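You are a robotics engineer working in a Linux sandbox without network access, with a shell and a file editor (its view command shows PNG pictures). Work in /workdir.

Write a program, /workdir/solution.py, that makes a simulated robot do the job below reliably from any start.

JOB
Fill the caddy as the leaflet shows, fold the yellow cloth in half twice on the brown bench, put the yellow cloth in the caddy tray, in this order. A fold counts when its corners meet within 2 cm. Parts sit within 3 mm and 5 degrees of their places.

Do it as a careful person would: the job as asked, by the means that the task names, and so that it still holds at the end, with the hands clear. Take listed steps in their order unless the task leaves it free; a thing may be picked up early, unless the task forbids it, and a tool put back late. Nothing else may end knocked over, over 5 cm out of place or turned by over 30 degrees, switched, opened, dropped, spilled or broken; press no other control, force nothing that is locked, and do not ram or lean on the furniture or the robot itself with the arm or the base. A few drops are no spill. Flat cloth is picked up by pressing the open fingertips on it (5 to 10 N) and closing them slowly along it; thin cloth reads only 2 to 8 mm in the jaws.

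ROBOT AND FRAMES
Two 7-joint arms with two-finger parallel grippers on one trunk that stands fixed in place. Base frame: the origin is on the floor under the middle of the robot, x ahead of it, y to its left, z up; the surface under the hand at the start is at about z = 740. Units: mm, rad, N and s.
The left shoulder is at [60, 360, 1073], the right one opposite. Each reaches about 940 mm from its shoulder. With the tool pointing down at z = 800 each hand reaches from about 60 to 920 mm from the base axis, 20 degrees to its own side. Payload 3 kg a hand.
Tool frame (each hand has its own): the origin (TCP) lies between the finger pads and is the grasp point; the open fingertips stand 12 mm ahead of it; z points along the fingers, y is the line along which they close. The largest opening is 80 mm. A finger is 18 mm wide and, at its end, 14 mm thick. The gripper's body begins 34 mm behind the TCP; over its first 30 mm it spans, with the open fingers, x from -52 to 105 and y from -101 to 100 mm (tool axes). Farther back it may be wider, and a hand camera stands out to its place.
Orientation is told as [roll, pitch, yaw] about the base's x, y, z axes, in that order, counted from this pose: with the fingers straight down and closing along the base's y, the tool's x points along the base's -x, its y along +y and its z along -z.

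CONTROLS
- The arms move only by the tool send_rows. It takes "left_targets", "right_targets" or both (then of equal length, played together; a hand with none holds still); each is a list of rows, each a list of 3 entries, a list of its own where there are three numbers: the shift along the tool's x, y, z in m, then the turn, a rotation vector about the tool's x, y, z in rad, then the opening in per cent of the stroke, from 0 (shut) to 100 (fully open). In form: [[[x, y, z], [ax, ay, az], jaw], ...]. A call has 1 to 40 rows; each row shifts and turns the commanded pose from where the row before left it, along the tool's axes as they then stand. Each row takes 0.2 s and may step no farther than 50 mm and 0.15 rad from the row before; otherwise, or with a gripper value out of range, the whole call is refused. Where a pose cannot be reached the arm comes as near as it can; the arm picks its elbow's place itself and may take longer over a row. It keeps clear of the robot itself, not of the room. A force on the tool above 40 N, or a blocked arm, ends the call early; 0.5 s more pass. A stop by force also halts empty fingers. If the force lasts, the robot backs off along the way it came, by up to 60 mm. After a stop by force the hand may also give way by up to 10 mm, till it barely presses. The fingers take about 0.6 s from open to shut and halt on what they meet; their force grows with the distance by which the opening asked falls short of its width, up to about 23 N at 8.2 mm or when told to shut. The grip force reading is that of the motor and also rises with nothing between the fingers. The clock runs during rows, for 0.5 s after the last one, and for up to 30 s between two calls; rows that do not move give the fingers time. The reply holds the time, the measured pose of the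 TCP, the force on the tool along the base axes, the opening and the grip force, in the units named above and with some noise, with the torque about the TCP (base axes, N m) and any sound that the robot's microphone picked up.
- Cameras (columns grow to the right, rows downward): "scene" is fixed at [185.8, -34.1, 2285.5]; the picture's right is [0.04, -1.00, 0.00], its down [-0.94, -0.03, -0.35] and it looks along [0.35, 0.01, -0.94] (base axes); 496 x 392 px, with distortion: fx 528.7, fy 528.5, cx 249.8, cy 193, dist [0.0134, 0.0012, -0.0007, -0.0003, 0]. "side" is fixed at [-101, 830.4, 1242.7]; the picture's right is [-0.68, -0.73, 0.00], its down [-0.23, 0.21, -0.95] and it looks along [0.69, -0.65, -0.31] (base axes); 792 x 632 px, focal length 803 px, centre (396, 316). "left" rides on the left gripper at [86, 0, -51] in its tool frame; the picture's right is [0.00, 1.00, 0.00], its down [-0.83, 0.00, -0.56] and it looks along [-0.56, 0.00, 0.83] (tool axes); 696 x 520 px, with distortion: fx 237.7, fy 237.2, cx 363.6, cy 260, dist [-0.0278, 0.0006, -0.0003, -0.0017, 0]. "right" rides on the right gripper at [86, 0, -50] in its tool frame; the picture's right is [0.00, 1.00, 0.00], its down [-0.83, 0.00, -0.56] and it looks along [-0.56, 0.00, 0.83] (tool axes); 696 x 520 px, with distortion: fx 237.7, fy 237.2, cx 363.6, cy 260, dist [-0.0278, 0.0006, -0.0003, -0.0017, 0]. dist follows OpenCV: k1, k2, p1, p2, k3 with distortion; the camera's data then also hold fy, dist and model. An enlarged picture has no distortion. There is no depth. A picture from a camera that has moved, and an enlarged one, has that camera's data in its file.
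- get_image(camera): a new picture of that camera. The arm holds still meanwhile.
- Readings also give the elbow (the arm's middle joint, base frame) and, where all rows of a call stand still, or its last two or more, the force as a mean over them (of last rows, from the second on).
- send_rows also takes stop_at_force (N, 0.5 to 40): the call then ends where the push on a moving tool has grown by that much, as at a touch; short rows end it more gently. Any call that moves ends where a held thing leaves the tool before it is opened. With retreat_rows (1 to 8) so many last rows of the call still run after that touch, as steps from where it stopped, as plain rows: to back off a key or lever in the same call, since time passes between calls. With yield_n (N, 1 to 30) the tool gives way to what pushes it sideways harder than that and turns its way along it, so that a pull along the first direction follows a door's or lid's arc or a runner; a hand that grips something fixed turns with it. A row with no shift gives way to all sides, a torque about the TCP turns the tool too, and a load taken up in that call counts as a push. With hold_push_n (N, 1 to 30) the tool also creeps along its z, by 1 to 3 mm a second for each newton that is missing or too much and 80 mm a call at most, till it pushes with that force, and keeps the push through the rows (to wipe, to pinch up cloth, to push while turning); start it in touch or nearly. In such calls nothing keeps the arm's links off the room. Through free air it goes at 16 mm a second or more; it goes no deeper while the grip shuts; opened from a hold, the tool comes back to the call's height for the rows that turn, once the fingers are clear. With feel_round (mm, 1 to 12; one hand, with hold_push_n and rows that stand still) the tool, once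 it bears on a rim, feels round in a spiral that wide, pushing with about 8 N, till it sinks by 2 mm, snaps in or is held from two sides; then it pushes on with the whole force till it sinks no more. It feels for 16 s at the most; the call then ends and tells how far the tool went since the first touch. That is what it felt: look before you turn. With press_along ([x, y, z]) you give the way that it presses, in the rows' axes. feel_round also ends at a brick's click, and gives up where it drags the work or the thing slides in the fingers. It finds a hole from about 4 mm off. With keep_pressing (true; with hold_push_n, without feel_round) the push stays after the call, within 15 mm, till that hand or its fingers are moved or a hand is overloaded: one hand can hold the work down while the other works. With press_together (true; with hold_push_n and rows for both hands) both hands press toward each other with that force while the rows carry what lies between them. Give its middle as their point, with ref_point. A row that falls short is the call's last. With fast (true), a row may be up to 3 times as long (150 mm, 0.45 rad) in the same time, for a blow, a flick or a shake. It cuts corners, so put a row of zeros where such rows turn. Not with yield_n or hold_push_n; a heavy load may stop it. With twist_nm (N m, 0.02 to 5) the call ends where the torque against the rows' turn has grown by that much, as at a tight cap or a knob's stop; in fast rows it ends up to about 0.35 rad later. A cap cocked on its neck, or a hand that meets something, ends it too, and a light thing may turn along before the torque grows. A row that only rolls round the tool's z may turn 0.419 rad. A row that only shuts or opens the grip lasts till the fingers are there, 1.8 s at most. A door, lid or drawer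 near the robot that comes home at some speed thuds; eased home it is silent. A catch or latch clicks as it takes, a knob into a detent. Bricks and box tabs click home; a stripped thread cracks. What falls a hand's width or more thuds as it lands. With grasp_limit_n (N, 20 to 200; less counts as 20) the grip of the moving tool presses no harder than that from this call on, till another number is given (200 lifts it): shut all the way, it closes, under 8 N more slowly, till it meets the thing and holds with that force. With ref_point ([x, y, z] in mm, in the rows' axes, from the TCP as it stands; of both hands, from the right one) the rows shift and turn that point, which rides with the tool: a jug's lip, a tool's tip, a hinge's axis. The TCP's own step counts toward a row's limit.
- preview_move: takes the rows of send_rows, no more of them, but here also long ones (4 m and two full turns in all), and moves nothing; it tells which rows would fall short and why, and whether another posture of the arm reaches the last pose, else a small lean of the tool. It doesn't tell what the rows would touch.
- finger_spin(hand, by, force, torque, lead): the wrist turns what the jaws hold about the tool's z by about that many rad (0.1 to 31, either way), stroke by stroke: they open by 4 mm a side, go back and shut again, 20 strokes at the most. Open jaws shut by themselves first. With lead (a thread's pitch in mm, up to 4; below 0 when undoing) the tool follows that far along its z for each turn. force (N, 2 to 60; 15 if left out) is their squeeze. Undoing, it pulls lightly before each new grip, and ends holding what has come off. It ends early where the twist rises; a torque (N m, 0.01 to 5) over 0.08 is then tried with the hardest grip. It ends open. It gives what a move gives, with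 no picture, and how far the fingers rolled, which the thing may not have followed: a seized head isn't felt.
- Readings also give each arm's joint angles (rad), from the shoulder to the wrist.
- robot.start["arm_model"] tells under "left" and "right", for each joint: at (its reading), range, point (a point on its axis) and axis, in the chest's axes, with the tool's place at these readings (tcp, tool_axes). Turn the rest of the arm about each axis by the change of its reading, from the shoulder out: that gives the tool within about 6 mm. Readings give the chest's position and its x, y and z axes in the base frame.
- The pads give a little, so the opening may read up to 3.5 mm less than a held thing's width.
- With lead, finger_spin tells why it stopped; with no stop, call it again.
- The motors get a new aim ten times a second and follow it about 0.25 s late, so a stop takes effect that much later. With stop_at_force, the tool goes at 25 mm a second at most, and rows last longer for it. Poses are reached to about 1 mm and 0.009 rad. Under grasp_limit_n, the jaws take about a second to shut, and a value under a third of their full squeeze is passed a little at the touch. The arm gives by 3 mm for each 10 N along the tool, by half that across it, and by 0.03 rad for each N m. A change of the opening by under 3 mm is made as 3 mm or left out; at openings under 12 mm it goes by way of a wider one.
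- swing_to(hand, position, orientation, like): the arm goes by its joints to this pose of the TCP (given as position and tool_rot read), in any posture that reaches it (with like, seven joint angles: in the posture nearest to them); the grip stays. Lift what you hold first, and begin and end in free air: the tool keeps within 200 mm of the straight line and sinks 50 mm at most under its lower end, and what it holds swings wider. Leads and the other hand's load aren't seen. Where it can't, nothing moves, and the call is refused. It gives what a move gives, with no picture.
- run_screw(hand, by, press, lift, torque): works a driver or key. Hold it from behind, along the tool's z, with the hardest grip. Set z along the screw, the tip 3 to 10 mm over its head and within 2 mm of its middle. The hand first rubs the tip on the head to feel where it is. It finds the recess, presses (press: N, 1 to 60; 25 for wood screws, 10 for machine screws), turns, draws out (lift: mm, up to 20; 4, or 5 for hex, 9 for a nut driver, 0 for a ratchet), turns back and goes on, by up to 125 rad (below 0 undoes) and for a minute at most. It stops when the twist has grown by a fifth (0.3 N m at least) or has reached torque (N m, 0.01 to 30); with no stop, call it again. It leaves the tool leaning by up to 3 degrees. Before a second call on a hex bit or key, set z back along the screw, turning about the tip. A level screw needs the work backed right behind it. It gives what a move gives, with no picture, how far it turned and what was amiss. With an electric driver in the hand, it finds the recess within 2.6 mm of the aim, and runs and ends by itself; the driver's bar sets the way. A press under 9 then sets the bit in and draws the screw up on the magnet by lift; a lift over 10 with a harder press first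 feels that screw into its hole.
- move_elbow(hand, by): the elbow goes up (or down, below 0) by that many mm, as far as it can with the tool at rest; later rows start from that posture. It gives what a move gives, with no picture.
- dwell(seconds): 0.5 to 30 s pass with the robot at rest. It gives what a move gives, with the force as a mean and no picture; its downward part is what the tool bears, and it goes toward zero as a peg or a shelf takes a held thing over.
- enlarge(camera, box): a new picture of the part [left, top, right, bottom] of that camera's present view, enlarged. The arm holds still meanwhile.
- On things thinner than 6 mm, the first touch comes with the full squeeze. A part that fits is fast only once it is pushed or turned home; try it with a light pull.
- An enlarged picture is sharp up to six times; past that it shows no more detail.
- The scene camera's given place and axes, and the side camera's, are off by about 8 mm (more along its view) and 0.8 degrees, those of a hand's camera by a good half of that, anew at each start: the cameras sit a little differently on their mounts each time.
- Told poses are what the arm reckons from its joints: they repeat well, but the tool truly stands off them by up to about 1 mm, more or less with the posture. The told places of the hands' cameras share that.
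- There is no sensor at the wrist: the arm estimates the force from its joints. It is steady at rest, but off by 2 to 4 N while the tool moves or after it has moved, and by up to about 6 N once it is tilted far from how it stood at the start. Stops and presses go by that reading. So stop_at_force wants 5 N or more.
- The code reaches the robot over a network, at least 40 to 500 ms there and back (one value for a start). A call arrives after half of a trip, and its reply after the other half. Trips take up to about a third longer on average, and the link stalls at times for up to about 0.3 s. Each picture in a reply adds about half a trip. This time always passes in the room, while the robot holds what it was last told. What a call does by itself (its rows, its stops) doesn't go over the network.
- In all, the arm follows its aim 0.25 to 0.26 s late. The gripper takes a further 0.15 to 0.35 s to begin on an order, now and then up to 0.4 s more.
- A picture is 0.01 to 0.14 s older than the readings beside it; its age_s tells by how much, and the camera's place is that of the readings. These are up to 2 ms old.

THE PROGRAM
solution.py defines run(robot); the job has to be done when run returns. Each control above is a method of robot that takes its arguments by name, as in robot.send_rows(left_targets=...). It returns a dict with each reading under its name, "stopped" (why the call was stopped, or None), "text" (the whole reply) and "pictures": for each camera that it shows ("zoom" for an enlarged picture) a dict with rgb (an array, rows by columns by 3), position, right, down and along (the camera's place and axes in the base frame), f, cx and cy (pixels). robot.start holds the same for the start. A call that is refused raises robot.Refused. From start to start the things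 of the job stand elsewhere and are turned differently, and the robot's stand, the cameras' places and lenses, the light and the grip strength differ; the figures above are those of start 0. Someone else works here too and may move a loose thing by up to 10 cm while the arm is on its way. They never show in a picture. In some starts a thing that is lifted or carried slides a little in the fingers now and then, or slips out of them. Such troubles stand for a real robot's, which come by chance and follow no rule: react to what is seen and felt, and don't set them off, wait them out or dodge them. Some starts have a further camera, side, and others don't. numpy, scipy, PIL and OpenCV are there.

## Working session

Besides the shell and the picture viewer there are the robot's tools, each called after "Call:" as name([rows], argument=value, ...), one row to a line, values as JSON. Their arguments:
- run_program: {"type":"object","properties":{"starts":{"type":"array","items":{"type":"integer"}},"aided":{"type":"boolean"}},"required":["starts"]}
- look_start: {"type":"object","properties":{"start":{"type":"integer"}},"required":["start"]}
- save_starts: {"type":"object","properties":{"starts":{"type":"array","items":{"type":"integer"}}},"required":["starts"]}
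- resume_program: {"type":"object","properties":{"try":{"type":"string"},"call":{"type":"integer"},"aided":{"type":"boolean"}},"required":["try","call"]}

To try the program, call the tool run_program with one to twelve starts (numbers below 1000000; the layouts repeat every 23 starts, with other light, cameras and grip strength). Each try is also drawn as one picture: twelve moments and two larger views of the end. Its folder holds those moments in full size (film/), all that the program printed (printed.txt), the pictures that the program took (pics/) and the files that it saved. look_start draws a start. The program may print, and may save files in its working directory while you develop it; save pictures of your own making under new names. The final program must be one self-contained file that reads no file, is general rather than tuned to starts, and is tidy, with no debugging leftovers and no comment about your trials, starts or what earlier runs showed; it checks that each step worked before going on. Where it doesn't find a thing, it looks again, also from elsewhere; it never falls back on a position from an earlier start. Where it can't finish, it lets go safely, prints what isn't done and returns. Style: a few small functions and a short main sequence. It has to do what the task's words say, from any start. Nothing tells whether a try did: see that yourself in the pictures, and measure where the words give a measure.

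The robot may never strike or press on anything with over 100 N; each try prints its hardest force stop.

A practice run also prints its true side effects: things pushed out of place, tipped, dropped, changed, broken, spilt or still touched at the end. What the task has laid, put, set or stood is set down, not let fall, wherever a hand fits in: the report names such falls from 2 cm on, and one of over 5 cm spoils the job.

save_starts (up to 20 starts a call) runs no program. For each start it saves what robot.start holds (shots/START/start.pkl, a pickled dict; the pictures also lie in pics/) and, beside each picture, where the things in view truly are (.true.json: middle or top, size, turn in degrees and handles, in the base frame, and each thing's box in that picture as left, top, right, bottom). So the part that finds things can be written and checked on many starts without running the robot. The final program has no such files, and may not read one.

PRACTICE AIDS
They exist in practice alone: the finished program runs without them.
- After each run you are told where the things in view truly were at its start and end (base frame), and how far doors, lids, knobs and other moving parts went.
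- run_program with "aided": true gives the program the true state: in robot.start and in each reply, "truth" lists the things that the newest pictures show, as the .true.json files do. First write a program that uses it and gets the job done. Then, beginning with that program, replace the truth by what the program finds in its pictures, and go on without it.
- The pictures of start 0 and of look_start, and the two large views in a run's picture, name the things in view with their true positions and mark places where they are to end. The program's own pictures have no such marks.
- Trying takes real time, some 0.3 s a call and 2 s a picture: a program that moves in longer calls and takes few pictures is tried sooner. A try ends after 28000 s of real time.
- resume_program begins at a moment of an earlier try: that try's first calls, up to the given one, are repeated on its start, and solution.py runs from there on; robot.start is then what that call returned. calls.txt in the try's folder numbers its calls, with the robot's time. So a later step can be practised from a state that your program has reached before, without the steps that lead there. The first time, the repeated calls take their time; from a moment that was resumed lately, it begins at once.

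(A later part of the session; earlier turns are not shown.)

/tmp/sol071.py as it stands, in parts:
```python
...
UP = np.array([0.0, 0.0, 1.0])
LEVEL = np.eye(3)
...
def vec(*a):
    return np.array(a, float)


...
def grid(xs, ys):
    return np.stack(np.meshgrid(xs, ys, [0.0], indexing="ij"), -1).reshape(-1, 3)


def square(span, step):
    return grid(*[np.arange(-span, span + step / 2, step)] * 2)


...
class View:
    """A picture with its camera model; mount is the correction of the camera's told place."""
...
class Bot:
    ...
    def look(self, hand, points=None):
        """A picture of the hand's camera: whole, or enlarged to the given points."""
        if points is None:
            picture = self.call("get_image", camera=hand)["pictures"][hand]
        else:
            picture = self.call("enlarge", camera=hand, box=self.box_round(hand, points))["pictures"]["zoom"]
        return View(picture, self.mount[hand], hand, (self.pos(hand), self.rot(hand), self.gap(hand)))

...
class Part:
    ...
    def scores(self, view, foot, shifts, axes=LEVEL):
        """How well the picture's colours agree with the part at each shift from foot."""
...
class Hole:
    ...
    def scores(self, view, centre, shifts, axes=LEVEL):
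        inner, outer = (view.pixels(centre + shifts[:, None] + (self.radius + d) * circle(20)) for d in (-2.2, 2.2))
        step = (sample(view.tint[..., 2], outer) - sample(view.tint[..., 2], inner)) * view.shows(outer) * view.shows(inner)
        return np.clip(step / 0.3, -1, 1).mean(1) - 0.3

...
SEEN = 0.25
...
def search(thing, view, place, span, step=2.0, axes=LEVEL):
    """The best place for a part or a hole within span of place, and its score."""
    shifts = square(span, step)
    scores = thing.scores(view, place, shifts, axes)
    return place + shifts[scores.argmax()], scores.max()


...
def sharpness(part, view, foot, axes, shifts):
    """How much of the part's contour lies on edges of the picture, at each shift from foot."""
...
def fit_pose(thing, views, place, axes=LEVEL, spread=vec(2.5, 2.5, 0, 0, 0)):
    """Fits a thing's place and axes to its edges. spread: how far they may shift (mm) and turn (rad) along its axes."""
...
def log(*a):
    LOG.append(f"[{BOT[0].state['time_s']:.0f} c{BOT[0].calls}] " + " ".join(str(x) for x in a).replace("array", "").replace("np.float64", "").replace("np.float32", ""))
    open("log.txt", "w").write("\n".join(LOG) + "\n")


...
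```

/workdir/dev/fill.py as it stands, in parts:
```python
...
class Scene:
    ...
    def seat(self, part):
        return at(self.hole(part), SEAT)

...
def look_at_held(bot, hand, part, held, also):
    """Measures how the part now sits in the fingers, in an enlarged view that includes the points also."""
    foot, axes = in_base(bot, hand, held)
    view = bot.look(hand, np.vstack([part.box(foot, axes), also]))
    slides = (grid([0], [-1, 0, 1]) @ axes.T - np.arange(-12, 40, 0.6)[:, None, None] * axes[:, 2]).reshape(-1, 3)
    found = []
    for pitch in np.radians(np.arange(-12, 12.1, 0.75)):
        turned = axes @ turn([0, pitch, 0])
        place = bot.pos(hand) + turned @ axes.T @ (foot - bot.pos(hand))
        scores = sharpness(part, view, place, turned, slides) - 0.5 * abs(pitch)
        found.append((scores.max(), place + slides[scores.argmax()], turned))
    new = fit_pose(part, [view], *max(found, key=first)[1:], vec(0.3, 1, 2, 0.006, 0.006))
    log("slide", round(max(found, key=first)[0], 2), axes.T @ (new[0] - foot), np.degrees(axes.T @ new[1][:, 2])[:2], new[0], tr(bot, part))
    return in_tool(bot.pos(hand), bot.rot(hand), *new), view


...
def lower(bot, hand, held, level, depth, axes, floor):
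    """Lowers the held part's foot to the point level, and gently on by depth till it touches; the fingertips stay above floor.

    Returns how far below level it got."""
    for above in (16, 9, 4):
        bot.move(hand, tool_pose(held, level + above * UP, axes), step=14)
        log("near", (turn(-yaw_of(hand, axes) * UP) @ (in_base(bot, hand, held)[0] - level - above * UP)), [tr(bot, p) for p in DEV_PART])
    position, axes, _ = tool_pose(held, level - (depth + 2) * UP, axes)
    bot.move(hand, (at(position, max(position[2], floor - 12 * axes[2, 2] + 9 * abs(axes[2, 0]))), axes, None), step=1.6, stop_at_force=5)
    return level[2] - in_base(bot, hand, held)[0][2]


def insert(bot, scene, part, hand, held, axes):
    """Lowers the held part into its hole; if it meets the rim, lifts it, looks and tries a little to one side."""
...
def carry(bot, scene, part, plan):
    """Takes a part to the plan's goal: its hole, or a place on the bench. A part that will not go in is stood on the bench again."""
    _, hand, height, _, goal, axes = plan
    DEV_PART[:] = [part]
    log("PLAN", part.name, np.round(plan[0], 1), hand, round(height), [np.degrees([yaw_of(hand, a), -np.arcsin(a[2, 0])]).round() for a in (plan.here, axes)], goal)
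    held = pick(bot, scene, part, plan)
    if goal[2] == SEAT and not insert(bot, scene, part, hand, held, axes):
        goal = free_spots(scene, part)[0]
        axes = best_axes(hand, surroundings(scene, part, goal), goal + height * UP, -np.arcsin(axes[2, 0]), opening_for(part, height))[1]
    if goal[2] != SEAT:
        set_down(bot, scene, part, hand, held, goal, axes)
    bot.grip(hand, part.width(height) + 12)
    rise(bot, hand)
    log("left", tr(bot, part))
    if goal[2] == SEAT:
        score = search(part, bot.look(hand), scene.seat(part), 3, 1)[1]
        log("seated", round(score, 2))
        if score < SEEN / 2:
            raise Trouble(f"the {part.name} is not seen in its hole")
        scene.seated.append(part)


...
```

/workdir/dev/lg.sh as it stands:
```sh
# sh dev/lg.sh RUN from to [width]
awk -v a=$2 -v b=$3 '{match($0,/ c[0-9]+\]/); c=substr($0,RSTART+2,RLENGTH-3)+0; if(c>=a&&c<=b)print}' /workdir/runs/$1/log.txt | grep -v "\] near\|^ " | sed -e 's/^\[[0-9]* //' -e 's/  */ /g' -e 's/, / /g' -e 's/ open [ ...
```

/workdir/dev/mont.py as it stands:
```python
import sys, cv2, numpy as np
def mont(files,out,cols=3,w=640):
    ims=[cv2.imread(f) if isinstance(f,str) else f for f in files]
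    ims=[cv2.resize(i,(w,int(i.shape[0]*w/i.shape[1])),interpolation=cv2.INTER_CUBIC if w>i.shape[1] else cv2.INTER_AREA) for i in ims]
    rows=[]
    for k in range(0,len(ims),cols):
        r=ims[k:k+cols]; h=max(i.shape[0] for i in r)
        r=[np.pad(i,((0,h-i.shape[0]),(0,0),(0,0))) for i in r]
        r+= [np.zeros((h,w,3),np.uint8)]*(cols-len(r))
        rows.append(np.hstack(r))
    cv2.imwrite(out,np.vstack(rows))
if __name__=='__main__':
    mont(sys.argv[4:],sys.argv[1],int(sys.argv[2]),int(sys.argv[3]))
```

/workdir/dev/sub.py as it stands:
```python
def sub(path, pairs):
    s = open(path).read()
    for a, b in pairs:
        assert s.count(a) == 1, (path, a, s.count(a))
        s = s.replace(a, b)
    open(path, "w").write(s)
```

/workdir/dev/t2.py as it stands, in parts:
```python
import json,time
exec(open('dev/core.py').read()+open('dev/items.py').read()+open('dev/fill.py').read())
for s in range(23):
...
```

```bash
cd /workdir; cat > /tmp/ap.py <<'EOF'
import sys; sys.path.insert(0,'dev')
from sub import sub
sub('dev/fill.py',[
('''    slides = (grid([0], [-1, 0, 1]) @ axes.T - np.arange(-12, 40, 0.6)[:, None, None] * axes[:, 2]).reshape(-1, 3)
    found = []
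''','''    slides = (grid([0], [-1, 0, 1]) @ axes.T - np.arange(-12, 40, 0.6)[:, None, None] * axes[:, 2]).reshape(-1, 3)
    unmasked, found = View(view.picture, bot.mount[hand]), []
'''),
('''        scores = sharpness(part, view, place, turned, slides) - 0.5 * abs(pitch)
        found.append((scores.max(), place + slides[scores.argmax()], turned))
    new = fit_pose(part, [view], *max(found, key=first)[1:], vec(0.3, 1, 2, 0.006, 0.006))
''','''        scores = sharpness(part, unmasked, place, turned, slides) - 0.5 * abs(pitch)
        found.append((scores.max(), place + slides[scores.argmax()], turned))
    score, *best = max(found, key=first)
    new = fit_pose(part, [view], *best, vec(0.3, 1, 2, 0.006, 0.006)) if score > 0.6 else (foot, axes)
'''),
('log("slide", round(max(found, key=first)[0], 2),','log("slide", round(score, 2),'),
('level - (depth + 2) * UP, axes)','level - (depth + 12) * UP, axes)'),
('''        score = search(part, bot.look(hand), scene.seat(part), 3, 1)[1]
        log("seated", round(score, 2))
        if score < SEEN / 2:
''','''        score = sharpness(part, bot.look(hand), scene.seat(part), LEVEL, square(2.5, 0.5)).max()
        log("seated", round(score, 2))
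        if score < 0.58:
'''),
])
EOF
python /tmp/ap.py; grep -n "def lower" -A12 dev/fill.py; for r in 98 102 104; do echo == $r; grep 'STATE\|TROUBLE\|CLOSE\|TRAY\|FILLED\|real' runs/071_start$r/log.txt | cut -c1-170; done
```

```text
521:def lower(bot, hand, held, level, depth, axes, floor):
522-    """Lowers the held part's foot to the point level, and gently on by depth till it touches; the fingertips stay above floor.
523-
524-    Returns how far below level it got."""
525-    for above in (16, 9, 4):
526-        bot.move(hand, tool_pose(held, level + above * UP, axes), step=14)
527-        log("near", (turn(-yaw_of(hand, axes) * UP) @ (in_base(bot, hand, held)[0] - level - above * UP)), [tr(bot, p) for p in DEV_PART])
528-    position, axes, _ = tool_pose(held, level - (depth + 12) * UP, axes)
529-    bot.move(hand, (at(position, max(position[2], floor - 12 * axes[2, 2] + 9 * abs(axes[2, 0]))), axes, None), step=1.6, stop_at_force=5)
530-    return level[2] - in_base(bot, hand, held)[0][2]
531-
532-
533-def insert(bot, scene, part, hand, held, axes):
== 98
[295 c166] FILLED 382
[307 c171] STATE None open_out 0 0 HALF 172 MISS 256 [[687, -63, 741], [690, -175, 757], [680, -64, 783], [820, 46, 741]]
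[363 c188] STATE 0 open_out 0 0 HALF 209 MISS 281 [[855, -53, 762], [867, -126, 742], [688, -114, 741], [773, 139, 741]]
[418 c204] STATE 0 open_out 0 0 HALF 242 MISS 386 [[834, -125, 743], [532, -94, 745], [559, 146, 741], [789, 66, 741]]
[451 c214] TROUBLE the pinch did not take [79.8, 79.6] TRUE [[833, -117, 743], [523, -91, 742], [555, 145, 741], [791, 65, 742]] open 0.73 top 762.0
[461 c218] STATE 0 open_out 0 0 HALF 238 MISS 382 [[833, -117, 743], [523, -91, 742], [555, 145, 741], [791, 65, 742]]
[490 c226] TROUBLE the pinch did not take [79.8, 79.6] TRUE [[832, -113, 743], [520, -91, 743], [554, 144, 741], [788, 72, 742]] open 0.72 top 760.0
[500 c230] STATE 0 open_out 0 1 HALF 237 MISS 379 [[832, -113, 743], [520, -91, 743], [554, 144, 741], [788, 72, 742]]
[527 c238] TROUBLE the pinch did not take [79.6, 79.8] TRUE [[831, -113, 743], [519, -90, 743], [556, 144, 741], [788, 72, 742]] open 0.71 top 760.0
[537 c242] STATE 0 open_out 0 2 HALF 237 MISS 376 [[831, -113, 743], [519, -90, 743], [556, 144, 741], [788, 72, 742]]
[566 c250] TROUBLE the pinch did not take [79.8, 80.0] TRUE [[829, -114, 743], [517, -90, 743], [556, 144, 741], [788, 72, 742]] open 0.71 top 760.0
[576 c254] STATE 0 open_out 0 0 HALF 237 MISS 376 [[829, -114, 743], [517, -90, 743], [556, 144, 741], [788, 72, 742]]
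[603 c262] TROUBLE the pinch did not take [79.8, 79.8] TRUE [[827, -116, 743], [515, -92, 742], [554, 140, 741], [787, 73, 742]] open 0.71 top 760.0
[613 c266] STATE 0 open_out 0 1 HALF 235 MISS 374 [[827, -116, 743], [515, -92, 742], [554, 140, 741], [787, 73, 742]]
[641 c274] TROUBLE the pinch did not take [79.6, 79.8] TRUE [[826, -117, 743], [514, -95, 742], [553, 137, 741], [787, 73, 742]] open 0.71 top 761.0
[651 c278] STATE 0 open_out 0 2 HALF 235 MISS 373 [[826, -117, 743], [514, -95, 742], [553, 137, 741], [787, 73, 742]]
[680 c286] TROUBLE the pinch did not take [80.0, 79.8] TRUE [[824, -119, 743], [512, -98, 742], [543, 132, 741], [787, 73, 742]] open 0.72 top 756.0
[690 c290] STATE 0 open_out 0 0 HALF 232 MISS 377 [[824, -119, 743], [512, -98, 742], [543, 132, 741], [787, 73, 742]]
[719 c298] TROUBLE the pinch did not take [80.0, 79.8] TRUE [[822, -118, 743], [509, -97, 743], [544, 133, 741], [786, 75, 743]] open 0.72 top 759.0
[729 c302] STATE 0 open_out 0 1 HALF 233 MISS 375 [[822, -118, 743], [509, -97, 743], [544, 133, 741], [786, 75, 743]]
[752 c310] TROUBLE the pinch did not take [79.8, 80.0] TRUE [[820, -120, 743], [508, -98, 743], [540, 132, 741], [786, 75, 743]] open 0.72 top 760.0
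[762 c314] STATE 0 open_out 0 2 HALF 232 MISS 377 [[820, -120, 743], [508, -98, 743], [540, 132, 741], [786, 75, 743]]
[790 c322] TROUBLE the pinch did not take [79.8, 79.8] TRUE [[818, -121, 743], [505, -101, 742], [540, 131, 741], [786, 74, 741]] open 0.72 top 758.0
[800 c326] STATE 0 open_out 0 0 HALF 235 MISS 375 [[818, -121, 743], [505, -101, 742], [540, 131, 741], [786, 74, 741]]
[825 c334] TROUBLE the pinch did not take [80.0, 79.6] TRUE [[816, -122, 743], [504, -101, 742], [537, 131, 741], [786, 74, 742]] open 0.72 top 758.0
[833 c338] STATE 0 open_out 0 1 HALF 234 MISS 377 [[816, -122, 743], [504, -101, 742], [537, 131, 741], [786, 74, 742]]
[865 c346] TROUBLE the pinch did not take [80.0, 80.0] TRUE [[815, -121, 743], [503, -103, 741], [536, 130, 741], [784, 75, 741]] open 0.72 top 758.0
[873 c350] STATE 0 open_out 0 2 HALF 235 MISS 375 [[815, -121, 743], [503, -103, 741], [536, 130, 741], [784, 75, 741]]
[901 c358] TROUBLE the pinch did not take [80.0, 80.0] TRUE [[814, -121, 743], [501, -105, 741], [532, 128, 741], [784, 75, 741]] open 0.73 top 759.0
[909 c362] STATE 0 open_out 0 0 HALF 235 MISS 376 [[814, -121, 743], [501, -105, 741], [532, 128, 741], [784, 75, 741]]
[942 c370] TROUBLE the pinch did not take [80.0, 80.0] TRUE [[811, -123, 743], [501, -107, 740], [534, 128, 741], [782, 75, 741]] open 0.73 top 760.0
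[950 c374] STATE 0 open_out 0 1 HALF 237 MISS 374 [[811, -123, 743], [501, -107, 740], [534, 128, 741], [782, 75, 741]]
[973 c380] TROUBLE the cloth slipped out [3.9, 0.0] TRUE [[548, -39, 751], [512, 68, 946], [546, 92, 786], [662, 0, 741]] open 0.17 top 978.0
[992 c387] STATE 0 open_out 0 2 HALF 124 MISS 235 [[691, -23, 741], [619, 201, 755], [604, 78, 742], [665, 2, 750]]
[1042 c403] STATE 0 open_out 0 3 HALF 220 MISS 307 [[791, -154, 773], [797, 153, 763], [593, 70, 741], [771, -150, 741]]
[1097 c420] STATE 0 open_out 0 4 HALF 228 MISS 356 [[532, 53, 741], [804, 100, 757], [758, -123, 743], [532, -129, 741]]
[1145 c436] STATE 0 open_out 0 0 HALF 240 MISS 328 [[809, 97, 755], [537, 128, 749], [559, -111, 741], [792, -79, 743]]
[1191 c452] STATE 0 open_out 0 1 HALF 214 MISS 356 [[546, 73, 741], [811, 100, 747], [834, -113, 741], [520, -105, 741]]
[1242 c468] STATE 0 open_out 0 0 HALF 237 MISS 332 [[716, 74, 742], [521, 133, 741], [533, -104, 741], [769, -87, 743]]
[1242 c468] real 2494
== 102
[250 c160] FILLED 354
[262 c165] STATE None open_out 0 0 HALF 152 MISS 247 [[770, 97, 741], [803, 0, 741], [756, 78, 783], [797, 247, 741]]
[310 c183] STATE 0 open_out 0 0 HALF 206 MISS 242 [[687, 4, 741], [853, -30, 741], [805, -10, 794], [765, 195, 741]]
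[351 c199] STATE 0 open_out 0 0 HALF 176 MISS 259 [[785, -45, 741], [563, 26, 741], [739, 29, 741], [767, 186, 746]]
[400 c215] STATE 0 open_out 0 0 HALF 201 MISS 251 [[726, 34, 765], [749, 263, 743], [555, 212, 741], [617, 50, 741]]
[443 c231] STATE 0 slide_out 0 0 HALF 237 MISS 388 [[553, -126, 741], [519, 188, 741], [755, 205, 748], [731, -44, 747]]
[465 c240] STATE 0 fold 1 0 HALF 236 MISS 382 [[510, -42, 723], [504, 273, 732], [740, 263, 747], [685, 16, 746]]
[522 c263] STATE 1 turn_round 0 0 HALF 25 MISS 319 [[547, -48, 755], [535, 252, 742], [533, 248, 741], [564, -66, 741]]
[541 c272] STATE 1 slide_out 1 0 HALF 24 MISS 320 [[552, 135, 754], [854, 124, 742], [849, 126, 741], [534, 119, 741]]
[552 c280] STATE 1 fold 2 0 HALF 21 MISS 319 [[500, 116, 751], [806, 138, 742], [801, 140, 741], [490, 98, 725]]
[605 c304] CLOSE 35.7 HALF 28 MISS 36 [[532, 101, 753], [536, 106, 741], [539, 106, 743], [519, 76, 741]]
[605 c304] STATE 2 open_out 0 0 HALF 28 MISS 36 [[532, 101, 753], [536, 106, 741], [539, 106, 743], [519, 76, 741]]
[653 c320] STATE 0 open_out 0 0 HALF 37 MISS 212 [[703, 55, 748], [666, 234, 741], [664, 228, 743], [685, 23, 741]]
[685 c328] TROUBLE the cloth slipped out [2.5, 0.4] TRUE [[605, 416, 783], [525, 375, 948], [585, 321, 982], [541, 292, 921]] open 0.18 top 1074.0
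[706 c336] STATE 0 open_out 0 0 HALF 113 MISS 174 [[617, 94, 750], [661, 162, 750], [620, 267, 743], [673, 101, 748]]
[756 c353] STATE 0 open_out 0 1 HALF 172 MISS 348 [[621, -52, 748], [639, 133, 741], [732, 278, 748], [684, -28, 741]]
[794 c369] STATE 0 slide_out 0 0 HALF 235 MISS 390 [[775, -32, 749], [741, 200, 762], [539, 278, 741], [540, -33, 743]]
[813 c378] STATE 0 fold 1 0 HALF 237 MISS 390 [[740, -38, 749], [704, 198, 757], [502, 271, 738], [503, -35, 738]]
[868 c401] STATE 1 turn_round 0 0 HALF 6 MISS 317 [[545, -61, 745], [531, 256, 741], [534, 255, 743], [545, -55, 747]]
[888 c410] STATE 1 slide_out 1 0 HALF 5 MISS 314 [[543, 131, 744], [857, 122, 741], [856, 119, 743], [548, 130, 746]]
[899 c418] STATE 1 fold 2 0 HALF 5 MISS 318 [[502, 120, 741], [820, 118, 741], [819, 115, 743], [507, 120, 746]]
[954 c442] CLOSE 5.3 HALF 3 MISS 5 [[535, 120, 749], [538, 119, 742], [540, 120, 741], [540, 120, 750]]
[954 c442] STATE 2 slide_out 0 0 HALF 3 MISS 5 [[535, 120, 749], [538, 119, 742], [540, 120, 741], [540, 120, 750]]
[965 c450] STATE 2 stow 1 0 HALF 5 MISS 7 [[496, 119, 746], [501, 119, 738], [503, 120, 737], [502, 119, 748]]
[1001 c463] TRAY 0.257 [100.94  89.14] HALF 5 MISS 6 [[709, -360, 756], [712, -358, 751], [711, -358, 749], [708, -354, 759]]
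[1004 c465] CLOSE 11.3 HALF 5 MISS 6 [[709, -360, 756], [712, -358, 751], [711, -358, 749], [708, -354, 759]]
[1004 c465] STATE 2 None 2 0 HALF 5 MISS 6 [[709, -360, 756], [712, -358, 751], [711, -358, 749], [708, -354, 759]]
[1015 c470] real 2309
== 104
[288 c160] FILLED 368
[300 c165] STATE None open_out 0 0 HALF 175 MISS 268 [[746, 23, 741], [790, -97, 741], [774, 8, 805], [857, 162, 741]]
[352 c183] STATE 0 open_out 0 0 HALF 222 MISS 268 [[651, -102, 741], [848, -124, 741], [597, -31, 741], [803, 93, 741]]
[407 c200] STATE 0 open_out 0 0 HALF 186 MISS 274 [[766, 48, 744], [876, -63, 741], [776, 147, 741], [643, -92, 751]]
[458 c216] STATE 0 open_out 0 0 HALF 234 MISS 316 [[587, -37, 745], [808, -106, 742], [768, 125, 741], [530, 44, 741]]
[509 c232] STATE 0 open_out 0 0 HALF 235 MISS 357 [[519, -122, 741], [563, 160, 768], [749, 132, 741], [753, -142, 750]]
[557 c248] STATE 0 open_out 0 0 HALF 234 MISS 361 [[765, -164, 752], [776, 133, 764], [566, 58, 741], [533, -134, 741]]
[581 c256] TROUBLE the pinch did not take [79.6, 79.9] TRUE [[748, -163, 759], [774, 131, 765], [562, 68, 741], [530, -119, 741]] open 0.69 top 766.0
[591 c260] STATE 0 open_out 0 1 HALF 222 MISS 349 [[748, -163, 759], [774, 131, 765], [562, 68, 741], [530, -119, 741]]
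[628 c266] TROUBLE a hand did not get there: None [4.8, 2.7] TRUE [[599, -97, 804], [646, 142, 775], [594, 8, 975], [586, -83, 1034]] open 0.13 top 1074.0
[650 c273] STATE 0 open_out 0 2 HALF 148 MISS 260 [[606, -56, 743], [543, 25, 741], [737, 169, 741], [589, 159, 741]]
[704 c290] STATE 0 open_out 0 3 HALF 279 MISS 376 [[834, -100, 741], [622, 71, 748], [818, 276, 741], [611, 89, 757]]
[756 c306] STATE 0 open_out 0 4 HALF 283 MISS 388 [[561, -181, 763], [852, -127, 749], [769, 146, 749], [771, -137, 753]]
[788 c317] STATE 0 open_out 0 5 HALF 136 MISS 196 [[667, 164, 772], [543, 12, 741], [678, 26, 741], [709, 45, 743]]
[817 c324] TROUBLE the cloth slipped out [0.0, 6.8] TRUE [[548, -59, 810], [568, -158, 1058], [607, -165, 979], [594, -198, 975]] open 0.09 top 1093.0
[842 c332] STATE 0 open_out 0 6 HALF 109 MISS 197 [[679, 52, 753], [649, 247, 742], [663, 125, 756], [637, 139, 741]]
[892 c349] STATE 0 open_out 0 7 HALF 187 MISS 301 [[642, -98, 754], [765, 177, 741], [602, 86, 741], [698, -97, 743]]
[934 c365] STATE 0 open_out 0 8 HALF 256 MISS 363 [[494, -78, 750], [540, 143, 741], [771, 103, 743], [752, -152, 741]]
[977 c381] STATE 0 open_out 0 0 HALF 255 MISS 407 [[789, -184, 741], [780, 96, 743], [547, 143, 741], [581, -36, 792]]
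[1025 c397] STATE 0 open_out 0 1 HALF 250 MISS 406 [[783, -137, 741], [798, 113, 749], [497, 151, 728], [519, -47, 721]]
[1076 c414] STATE 0 open_out 0 2 HALF 300 MISS 402 [[491, 117, 727], [791, 115, 747], [755, -146, 744], [524, -185, 741]]
[1126 c430] STATE 0 slide_out 0 0 HALF 238 MISS 390 [[730, 174, 750], [587, 219, 748], [517, -85, 742], [750, -135, 741]]
[1148 c439] STATE 0 fold 1 0 HALF 238 MISS 391 [[655, 159, 752], [503, 171, 745], [502, -138, 736], [740, -140, 741]]
[1204 c461] STATE 1 turn_round 0 0 HALF 4 MISS 316 [[549, 175, 746], [547, 172, 751], [542, -141, 743], [544, -141, 741]]
[1224 c470] STATE 1 slide_out 1 0 HALF 2 MISS 317 [[856, 72, 746], [854, 73, 751], [539, 81, 743], [539, 79, 741]]
[1238 c478] STATE 1 fold 2 0 HALF 4 MISS 318 [[822, 68, 746], [819, 70, 751], [504, 77, 741], [506, 75, 736]]
[1295 c502] CLOSE 11.0 HALF 8 MISS 11 [[535, 66, 741], [541, 75, 741], [540, 72, 747], [542, 71, 743]]
[1295 c502] STATE 2 slide_out 0 0 HALF 8 MISS 11 [[535, 66, 741], [541, 75, 741], [540, 72, 747], [542, 71, 743]]
[1309 c510] STATE 2 stow 1 0 HALF 8 MISS 11 [[502, 68, 725], [508, 77, 724], [497, 75, 745], [501, 74, 739]]
[1348 c523] TRAY 0.256 [93.   90.98] HALF 7 MISS 10 [[717, -463, 750], [711, -459, 749], [710, -456, 756], [711, -458, 751]]
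[1351 c525] CLOSE 9.7 HALF 7 MISS 10 [[717, -463, 750], [711, -459, 749], [710, -456, 756], [711, -458, 751]]
[1351 c525] STATE 2 None 2 0 HALF 7 MISS 10 [[717, -463, 750], [711, -459, 749], [710, -456, 756], [711, -458, 751]]
[1363 c530] real 2757
```

```bash
cd /workdir/dev; python f2.py '071*' | cut -c1-200; python f5.py '071*' 2>&1 | tail -30 | cut -c1-200; sed -n 286,330p cloth.py
```

```text
tart100 F1 dep [13. 11.] z [738 732] 0.7 [2.0, 2.0] under (530,149) seen-true (1,2) (3,2) moved (0,0) top-bot L (4,4) R (3,2) 
tart100   F2 dep [13. 11.] z 738 0.7 [2.5, 3.6] before near (2,-3) far (3,-4) under (531,53) seen-true (1,5) apex fi (0,3) | rel bottom: fi (0,3) ni (1,-3) no (0,1) 
tart100        STATE 2 slide_out (531,56,743) (0,3) (1,-3) (0,1) MISS 6
tart100        STATE 2 stow (501,72,734) (2,3) (0,-3) (-1,1) MISS 6
tart100        TRAY (716,-558,750) (4,2) (5,-1) (1,3) MISS 6
tart100        STATE 2 None (716,-558,750) (-2,4) (1,5) (-3,1) MISS 6
tart101 F1 dep [ 9. 13.] z [735 742] 0.7 [1.8, 1.8] under (529,168) seen-true (2,2) (2,1) moved (0,2) top-bot L (5,0) R (1,4) 
tart101   F2 dep [14. 12.] z 738 0.7 [2.9, 3.4] before near (4,-1) far (0,-6) under (531,50) seen-true (1,3) apex fi (0,2) | rel bottom: fi (0,2) ni (1,-5) no (-6,-4) 
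tart101        STATE 2 slide_out (531,51,744) (0,2) (1,-5) (-6,-4) MISS 8
tart101        STATE 2 stow (505,75,741) (0,2) (0,-5) (-6,-4) MISS 8
tart101        TRAY (712,-454,751) (1,0) (8,2) (-3,0) MISS 11
tart101        STATE 2 None (712,-454,751) (0,1) (-2,8) (0,-3) MISS 11
tart102 F1 dep [9. 1.] z [732 723] 0.7 [1.8, 2.5] under (533,248) seen-true (5,0) (0,2) moved (0,0) top-bot L (2,4) R (-17,18) 
tart102   F2 dep [13. 12.] z 725 0.7 [4.0, 2.9] before near (10,18) far (5,-2) under (541,105) seen-true (1,1) apex fi (-3,1) | rel bottom: fi (-3,0) ni (-7,-5) no (-20,-30) 
tart102        STATE 2 open_out (539,106,743) (-3,0) (-7,-5) (-20,-30) MISS 36
tart102 F1 dep [12. 12.] z [738 738] 0.7 [1.8, 2.2] under (530,256) seen-true (5,1) (-2,2) moved (1,0) top-bot L (3,-1) R (0,6) 
tart102   F2 dep [14. 13.] z 741 0.7 [2.9, 3.2] before near (5,0) far (-1,-3) under (538,119) seen-true (4,0) apex fi (1,1) | rel bottom: fi (2,1) ni (2,1) no (-3,1) 
tart102        STATE 2 slide_out (538,119,742) (2,1) (2,1) (-3,1) MISS 5
tart102        STATE 2 stow (501,119,738) (2,1) (1,0) (-5,0) MISS 7
tart102        TRAY (712,-358,751) (0,1) (4,4) (-2,3) MISS 6
tart102        STATE 2 None (712,-358,751) (-1,0) (-4,4) (-3,-2) MISS 6
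tart104 F1 dep [12. 12.] z [745 736] 0.7 [2.0, 2.0] under (550,174) seen-true (-3,0) (1,1) moved (-1,1) top-bot L (-2,-3) R (-2,0) 
tart104   F2 dep [12. 14.] z 736 0.7 [2.7, 3.1] before near (-2,2) far (-3,2) under (535,64) seen-true (9,12) apex fi (5,9) | rel bottom: fi (6,9) ni (5,6) no (7,5) 
tart104        STATE 2 slide_out (535,66,741) (6,9) (5,6) (7,5) MISS 11
tart104        STATE 2 stow (502,68,725) (6,9) (-5,7) (-1,6) MISS 11
tart104        TRAY (717,-463,750) (4,6) (7,7) (5,6) MISS 10
tart104        STATE 2 None (717,-463,750) (-6,4) (-7,7) (-6,5) MISS 10
tart110 F1 dep [13. 13.] z [742 740] 0.7 [2.9, 1.9] under (558,175) seen-true (4,0) (1,2) moved (-4,1) top-bot L (5,-1) R (-3,3) 
tart110   F2 dep [10. 14.] z 728 0.7 [3.8, 3.8] before near (-3,5) far (0,-5) under (540,76) seen-true (4,1) apex fi (3,-2) | rel bottom: fi (2,-1) ni (1,1) no (-1,-3) 
tart110        STATE 2 slide_out (540,76,743) (2,-1) (1,1) (-1,-3) MISS 4
tart110        STATE 2 stow (503,76,729) (2,-2) (-4,1) (-1,-3) MISS 7
tart110        TRAY (712,-756,751) (1,-3) (4,3) (1,-1) MISS 7
tart110        STATE 2 None (712,-756,751) (3,1) (-3,4) (1,1) MISS 7
start93 F1 dep [10. 10.] z [731 733] 0.7 [1.8, 1.8] under (530,373) seen-true (4,0) (2,0) moved (0,1) top-bot L (6,-2) R (1,1) 
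start93   F2 dep [13. 13.] z 738 0.7 [2.8, 4.0] before near (0,-1) far (-2,-6) under (535,213) seen-true (10,7) apex fi (7,7) | rel bottom: fi (6,8) ni (7,5) no (7,8) 
start93        STATE 2 slide_out (536,214,743) (6,8) (7,5) (7,8) MISS 11
start93        STATE 2 stow (494,212,737) (8,9) (6,6) (6,10) MISS 12
start93        TRAY (719,-258,750) (6,8) (7,6) (6,8) MISS 10
start93        STATE 2 None (719,-258,750) (-8,6) (-6,7) (-8,6) MISS 10
start95 F1 dep [12. 10.] z [740 733] 0.7 [2.1, 2.1] under (525,134) seen-true (5,3) (0,4) moved (3,0) top-bot L (-1,0) R (1,4) 
start95   F2 dep [12. 14.] z 737 0.7 [2.7, 3.6] before near (4,-1) far (1,1) under (538,78) seen-true (6,8) apex fi (2,6) | rel bottom: fi (2,6) ni (2,5) no (2,6) 
start95        STATE 2 slide_out (538,78,742) (2,6) (2,5) (2,6) MISS 6
start95        STATE 2 stow (496,69,738) (5,7) (2,5) (2,6) MISS 9
start95        TRAY (713,-550,750) (2,3) (7,7) (2,5) MISS 10
start95        STATE 2 None (713,-550,750) (-3,2) (-7,7) (-5,2) MISS 10
start96 F1 dep [13. 10.] z [736 731] 0.7 [1.9, 1.9] under (529,153) seen-true (1,1) (-18,13) moved (-2,1) top-bot L (11,4) R (-16,24) 
start96   F2 dep [16. 13.] z 735 0.7 [4.8, 3.1] before near (15,6) far (4,-11) under (530,66) seen-true (-2,0) apex fi (-3,-2) | rel bottom: fi (-3,-2) ni (5,0) no (-4,-4) 
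start96        STATE 2 slide_out (527,66,742) (-3,-2) (5,0) (-4,-4) MISS 10
start96        STATE 2 stow (502,78,739) (-3,-3) (4,-1) (-5,-5) MISS 10
start96        TRAY (713,-557,750) (-1,-1) (10,4) (1,-2) MISS 12
start96        STATE 2 None (713,-557,750) (1,-1) (-4,10) (2,1) MISS 12
start99 F1 dep [12.  4.] z [734 728] 0.7 [1.9, 2.8] under (527,133) seen-true (2,1) (1,4) moved (3,0) top-bot L (2,2) R (2,0) 
start99   F2 dep [12. 14.] z 737 0.7 [3.1, 3.9] before near (-2,-3) far (1,-1) under (541,78) seen-true (2,4) apex fi (1,4) | rel bottom: fi (2,3) ni (3,4) no (2,3) 
start99        STATE 2 slide_out (540,79,742) (2,3) (3,4) (2,3) MISS 5
start99        STATE 2 stow (498,71,732) (1,4) (-1,5) (0,4) MISS 5
start99        TRAY (718,-553,751) (0,3) (5,7) (2,7) MISS 9
start99        STATE 2 None (718,-553,751) (-3,0) (-7,5) (-7,2) MISS 9
tart100 | L z738 seen-true(1,0) c-clip0(-14,16) c-clip(-11,15) laid-goal(-11,14,32) end-goal(-21,17) bot-goal(-25,13) | R z732 seen-true(2,5) c-clip0(-13,-18) c-clip(-12,-16) laid-goal(-12,-15,34) end
tart101 | L z736 seen-true(3,-1) c-clip0(-12,17) c-clip(-12,14) laid-goal(-12,14,32) end-goal(-21,17) bot-goal(-26,17) | R z742 seen-true(0,3) c-clip0(-14,-15) c-clip(-10,-14) laid-goal(-10,-13,32) en
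tart102 | L z732 seen-true(4,-4) c-clip0(-14,20) c-clip(-12,17) laid-goal(-15,17,36) end-goal(-28,16) bot-goal(-30,12) | R z724 seen-true(7,1) c-clip0(-8,-14) c-clip(-15,-7) laid-goal(-16,-6,38) end-g
tart102 | L z738 seen-true(4,-2) c-clip0(-16,18) c-clip(-10,19) laid-goal(-11,19,30) end-goal(-26,18) bot-goal(-29,19) | R z738 seen-true(3,2) c-clip0(-15,-15) c-clip(-11,-12) laid-goal(-12,-12,34) en
tart104 | L z746 seen-true(3,2) c-clip0(-14,13) c-clip(-13,13) laid-goal(-12,12,34) end-goal(-24,14) bot-goal(-22,17) | R z736 seen-true(3,5) c-clip0(-15,-18) c-clip(-13,-16) laid-goal(-14,-18,34) end
tart110 | L z742 seen-true(4,0) c-clip0(-16,16) c-clip(-11,12) laid-goal(-14,12,36) end-goal(-25,17) bot-goal(-30,18) | R z740 seen-true(0,4) c-clip0(-13,-17) c-clip(-12,-14) laid-goal(-11,-14,34) end
start93 | L z732 seen-true(4,-4) c-clip0(-14,19) c-clip(-11,17) laid-goal(-11,18,30) end-goal(-21,18) bot-goal(-27,20) | R z734 seen-true(3,4) c-clip0(-13,-18) c-clip(-10,-17) laid-goal(-12,-16,32) en
start95 | L z740 seen-true(2,-1) c-clip0(-14,16) c-clip(-12,11) laid-goal(-13,11,34) end-goal(-27,11) bot-goal(-26,11) | R z734 seen-true(2,4) c-clip0(-12,-17) c-clip(-11,-13) laid-goal(-12,-13,34) en
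start96 | L z736 seen-true(-1,-2) c-clip0(-12,19) c-clip(-9,16) laid-goal(-10,17,30) end-goal(-16,19) bot-goal(-27,15) | R z732 seen-true(2,4) c-clip0(-12,-17) c-clip(-10,-16) laid-goal(-11,-15,32) en
start99 | L z734 seen-true(1,-2) c-clip0(-13,18) c-clip(-10,15) laid-goal(-10,14,32) end-goal(-22,14) bot-goal(-24,12) | R z728 seen-true(5,3) c-clip0(-9,-16) c-clip(-6,-11) laid-goal(-7,-14,28) end-g

def tip_pairs(cloth, held, doubt):
    """Pairs of tips by which to lift the cloth, the most promising first; doubt shuffles them.

    A heap is best taken by its two ends, anything wider by the free corners of a long edge, away from where it was last held."""
    heap, pairs = cloth.area < 0.33 * SIZE ** 2, []
    for (a, a_free), (b, b_free) in permutations(cloth.tips(), 2):
        heading, length = heading_of(a, b), norm(a - b)
        beside = (cloth.points - a) @ ahead(heading)
        outside = min((beside > 0).mean(), (beside < 0).mean())
        again = sum(min((norm(p[:2] - place[:2]) for place, _ in held.values()), default=100) < 75 for p in (a, b))
        merit = (length + 0.5 * norm(vec(a, b) - cloth.middle).sum()) / SIZE + 0.25 * (a_free + b_free) - 0.3 * again * cloth.area / SIZE ** 2
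        if abs(heading) < 1.85 and length > 170 and (heap or length < SIZE + 25):
            pairs.append((merit - 0.3 * (again > 1) - 0.05 * abs(heading) - (0 if heap else 3 * outside) + CHANCE.normal(0, 0.04 * doubt), a, b))
    pairs.sort(key=lambda p: -p[0])
    log("pairs", [(round(p[0], 2), *p[1][:2].round(), *p[2][:2].round()) for p in pairs[:4]])
    return [tips for merit, *tips in pairs[:5] if merit > pairs[0][0] - 0.4]


def opening_holds(scene, cloth, pairs, held, doubt):
    """Holds near the pairs of tips. Where an edge is too short, a hem is turned in: the hand that last felt more cloth grips beside it."""
    thick = [h for h in held if held[h][1] > max(gap for _, gap in held.values()) - 0.5]
    for tips in pairs:
        heading, length = heading_of(*tips), norm(tips[0] - tips[1])
        hem = np.clip(min(SIZE - length - 3, (length - 185) / max(len(thick), 1)), 0, 60) * (cloth.area > 0.6 * SIZE ** 2 and abs(heading) < 0.6)
        aims = [tip - SIDE[h] * ahead(heading + np.pi / 2) * hem * (h in thick) + CHANCE.uniform(0, 5 * min(doubt, 4)) * unit(cloth.middle - tip)
                for h, tip in zip(HANDS, tips)]
        choices = [stances(h, scene, cloth.spots_near(h, aim_at, heading, scene.front)) for h, aim_at in zip(HANDS, aims)]
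        log("flap", "".join(h[0] for h in thick), round(hem))
        for grips in islice(pairings(choices), 0, 20, 6):
            yield Hold(grips, scene.lane(70, length) + 315 * UP)


def spread(bot, scene, cloth, hold):
    """Lifts the cloth with both hands, stretches it, and draws it over the bench's front edge.

    Returns {hand: (where it let go, the thickness that it held)}."""
    log("hold", {h: (g[0][:2].round(), round(np.degrees(g[1])), round(g[2], 2)) for h, g in hold.grips.items()})
    follow(bot, hold.approach)
    pinch(bot, cloth, hold.grips)
    follow(bot, hold.lift, step=35)
    hold.stretch(bot)
    front, late, end, stroke = (scene.lane(x, hold.span + 15) + z * UP for x, z in ((-80, 315), (158, 40), (245, 10), (285, 7)))
    follow(bot, [hold.pose(front)] * 4, step=24)
    follow(bot, [hold.pose(front - 168 * UP), hold.pose(late, 0.12), hold.pose(end, 0.25)], within=40, step=24)
```

```bash
cd /workdir; sh dev/lg.sh 071_start98 200 262 220; ls runs/071_start98 | head -20
```

```text
c204] SEEN 0.72 True TRUE [[834 -125 743] [532 -94 745] [559 146 741] [789 66 741]]
c204]
c204] STATE 0 open_out 0 0 HALF 242 MISS 386 [[834 -125 743] [532 -94 745] [559 146 741] [789 66 741]]
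c204] UNWIND left [-1.75 -0.91 1.79 1.37 0.88 1.52 0.11]
c206] UNWOUND left [-0.4 -0.29 -0.01 2.42 -0. 1.01 -0.41]
c206] pairs [((1.74) (560.0) (147.0) (533.0) (-92.0)) ((1.66) (533.0) (-92.0) (838.0) (-124.0)) ((1.65) (838.0) (-124.0) (533.0) (-92.0)) ((1.57) (560.0) (147.0) (817.0) (115.0))]
c206] flap r 56
c206] hold {'left': (([598. 126.]) -7 (0.13)) 'right': (([542. -36.]) 83 (0.13))}
c207] AT 598 126 0.99 -0.12 542 -36 0.12 0.99
c208] still 0.99919814 1325
c211] pinched [2.5 0.0] TRUE [[830 -117 743] [526 -63 742] [584 145 741] [791 65 742]]
c214] TROUBLE the pinch did not take [79.8 79.6] TRUE [[833 -117 743] [523 -91 742] [555 145 741] [791 65 742]]
c218] SEEN 0.72 True TRUE [[833 -117 743] [523 -91 742] [555 145 741] [791 65 742]]
c218]
c218] STATE 0 open_out 0 0 HALF 238 MISS 382 [[833 -117 743] [523 -91 742] [555 145 741] [791 65 742]]
c218] pairs [((1.83) (555.0) (145.0) (523.0) (-89.0)) ((1.69) (523.0) (-89.0) (833.0) (-115.0)) ((1.63) (833.0) (-115.0) (523.0) (-89.0)) ((1.32) (555.0) (145.0) (800.0) (119.0))]
c218] flap r 51
c218] hold {'left': (([593. 127.]) -8 (0.13)) 'right': (([536. -38.]) 82 (0.13))}
c219] AT 593 127 0.99 -0.13 536 -38 0.13 0.99
c220] still 0.9970819 1352
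c223] pinched [2.5 0.0] TRUE [[830 -113 743] [523 -66 743] [581 145 741] [789 71 742]]
c226] TROUBLE the pinch did not take [79.8 79.6] TRUE [[832 -113 743] [520 -91 743] [554 144 741] [788 72 742]]
c230] SEEN 0.71 True TRUE [[832 -113 743] [520 -91 743] [554 144 741] [788 72 742]]
c230]
c230] STATE 0 open_out 0 1 HALF 237 MISS 379 [[832 -113 743] [520 -91 743] [554 144 741] [788 72 742]]
c230] pairs [((1.71) (554.0) (144.0) (522.0) (-90.0)) ((1.69) (834.0) (-111.0) (522.0) (-90.0)) ((1.68) (522.0) (-90.0) (834.0) (-111.0)) ((1.32) (554.0) (144.0) (844.0) (60.0))]
c230] flap r 51
c230] hold {'left': (([592. 123.]) -8 (0.13)) 'right': (([535. -36.]) 82 (0.13))}
c231] AT 592 123 0.99 -0.14 535 -36 0.14 0.99
c232] still 0.9988078 1363
c235] pinched [2.5 0.0] TRUE [[829 -113 743] [521 -63 743] [580 143 741] [788 72 742]]
c238] TROUBLE the pinch did not take [79.6 79.8] TRUE [[831 -113 743] [519 -90 743] [556 144 741] [788 72 742]]
c242] SEEN 0.71 True TRUE [[831 -113 743] [519 -90 743] [556 144 741] [788 72 742]]
c242]
c242] STATE 0 open_out 0 2 HALF 237 MISS 376 [[831 -113 743] [519 -90 743] [556 144 741] [788 72 742]]
c242] pairs [((1.8) (556.0) (145.0) (520.0) (-89.0)) ((1.68) (520.0) (-89.0) (833.0) (-111.0)) ((1.67) (833.0) (-111.0) (520.0) (-89.0)) ((1.25) (556.0) (145.0) (792.0) (123.0))]
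c242] flap r 51
c242] hold {'left': (([594. 124.]) -9 (0.13)) 'right': (([534. -38.]) 81 (0.13))}
c243] AT 594 124 0.99 -0.15 534 -38 0.15 0.99
c244] still 0.9975754 1367
c247] pinched [2.5 0.0] TRUE [[828 -114 743] [520 -63 743] [580 143 741] [788 72 742]]
c250] TROUBLE the pinch did not take [79.8 80.0] TRUE [[829 -114 743] [517 -90 743] [556 144 741] [788 72 742]]
c254] SEEN 0.71 True TRUE [[829 -114 743] [517 -90 743] [556 144 741] [788 72 742]]
c254]
c254] STATE 0 open_out 0 0 HALF 237 MISS 376 [[829 -114 743] [517 -90 743] [556 144 741] [788 72 742]]
c254] pairs [((1.83) (555.0) (144.0) (517.0) (-88.0)) ((1.74) (517.0) (-88.0) (831.0) (-112.0)) ((1.71) (831.0) (-112.0) (517.0) (-88.0)) ((1.3) (555.0) (144.0) (792.0) (123.0))]
c254] flap r 50
c254] hold {'left': (([594. 124.]) -9 (0.13)) 'right': (([533. -37.]) 81 (0.13))}
c255] AT 594 124 0.99 -0.16 533 -37 0.16 0.99
c256] still 0.99806684 1371
c259] pinched [2.5 0.0] TRUE [[826 -116 743] [518 -68 743] [582 143 741] [788 72 742]]
c262] TROUBLE the pinch did not take [79.8 79.8] TRUE [[827 -116 743] [515 -92 742] [554 140 741] [787 73 742]]
calls.txt
film
film.png
log.txt
pics
printed.txt
solution.py
views.pkl
```

```bash
cd /workdir; python dev/lv.py 3 520 071_start98:202,203,204,208,217,218 2>&1 | tail -3; cat dev/lv.py | head -30
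```

```text
    im=V[int(c)]['pic']['rgb'][...,::-1].copy(); cv2.putText(im,f"{run.split('_')[1]} c{c}",(5,22),0,.8,(0,0,255),2); ims.append(im)
       ~^^^^^^^^
KeyError: 202
import pickle,sys,cv2,numpy as np
sys.path.insert(0,'/workdir/dev')
from mont import mont
def load(run):
    V=pickle.load(open(f'/workdir/runs/{run}/views.pkl','rb'))
    for v in V: v['pic']['rgb']=cv2.imdecode(v['pic']['rgb'],1)
    return V
if __name__=='__main__':
    ims=[]
    for a in sys.argv[3:]:
        run,cs=a.split(':'); V={v['call']:v for v in load(run)}
        for c in (cs.split(',') if cs!='all' else V):
            im=V[int(c)]['pic']['rgb'][...,::-1].copy(); cv2.putText(im,f"{run.split('_')[1]} c{c}",(5,22),0,.8,(0,0,255),2); ims.append(im)
    mont(ims,'/workdir/dev/m.png',int(sys.argv[1]),int(sys.argv[2]))
```

```bash
cd /workdir; python dev/lv.py 2 700 071_start98:204,208,218,230 2>&1 | tail -3; sed -n '207,216p' runs/071_start98/calls.txt | cut -c1-330
```

```text
207 369.7 s send_rows
208 369.9 s get_image
209 372.6 s send_rows
210 382.0 s send_rows
211 384.0 s send_rows
212 388.3 s send_rows
213 389.9 s send_rows
214 392.6 s send_rows
215 398.9 s send_rows
216 405.4 s send_rows
```

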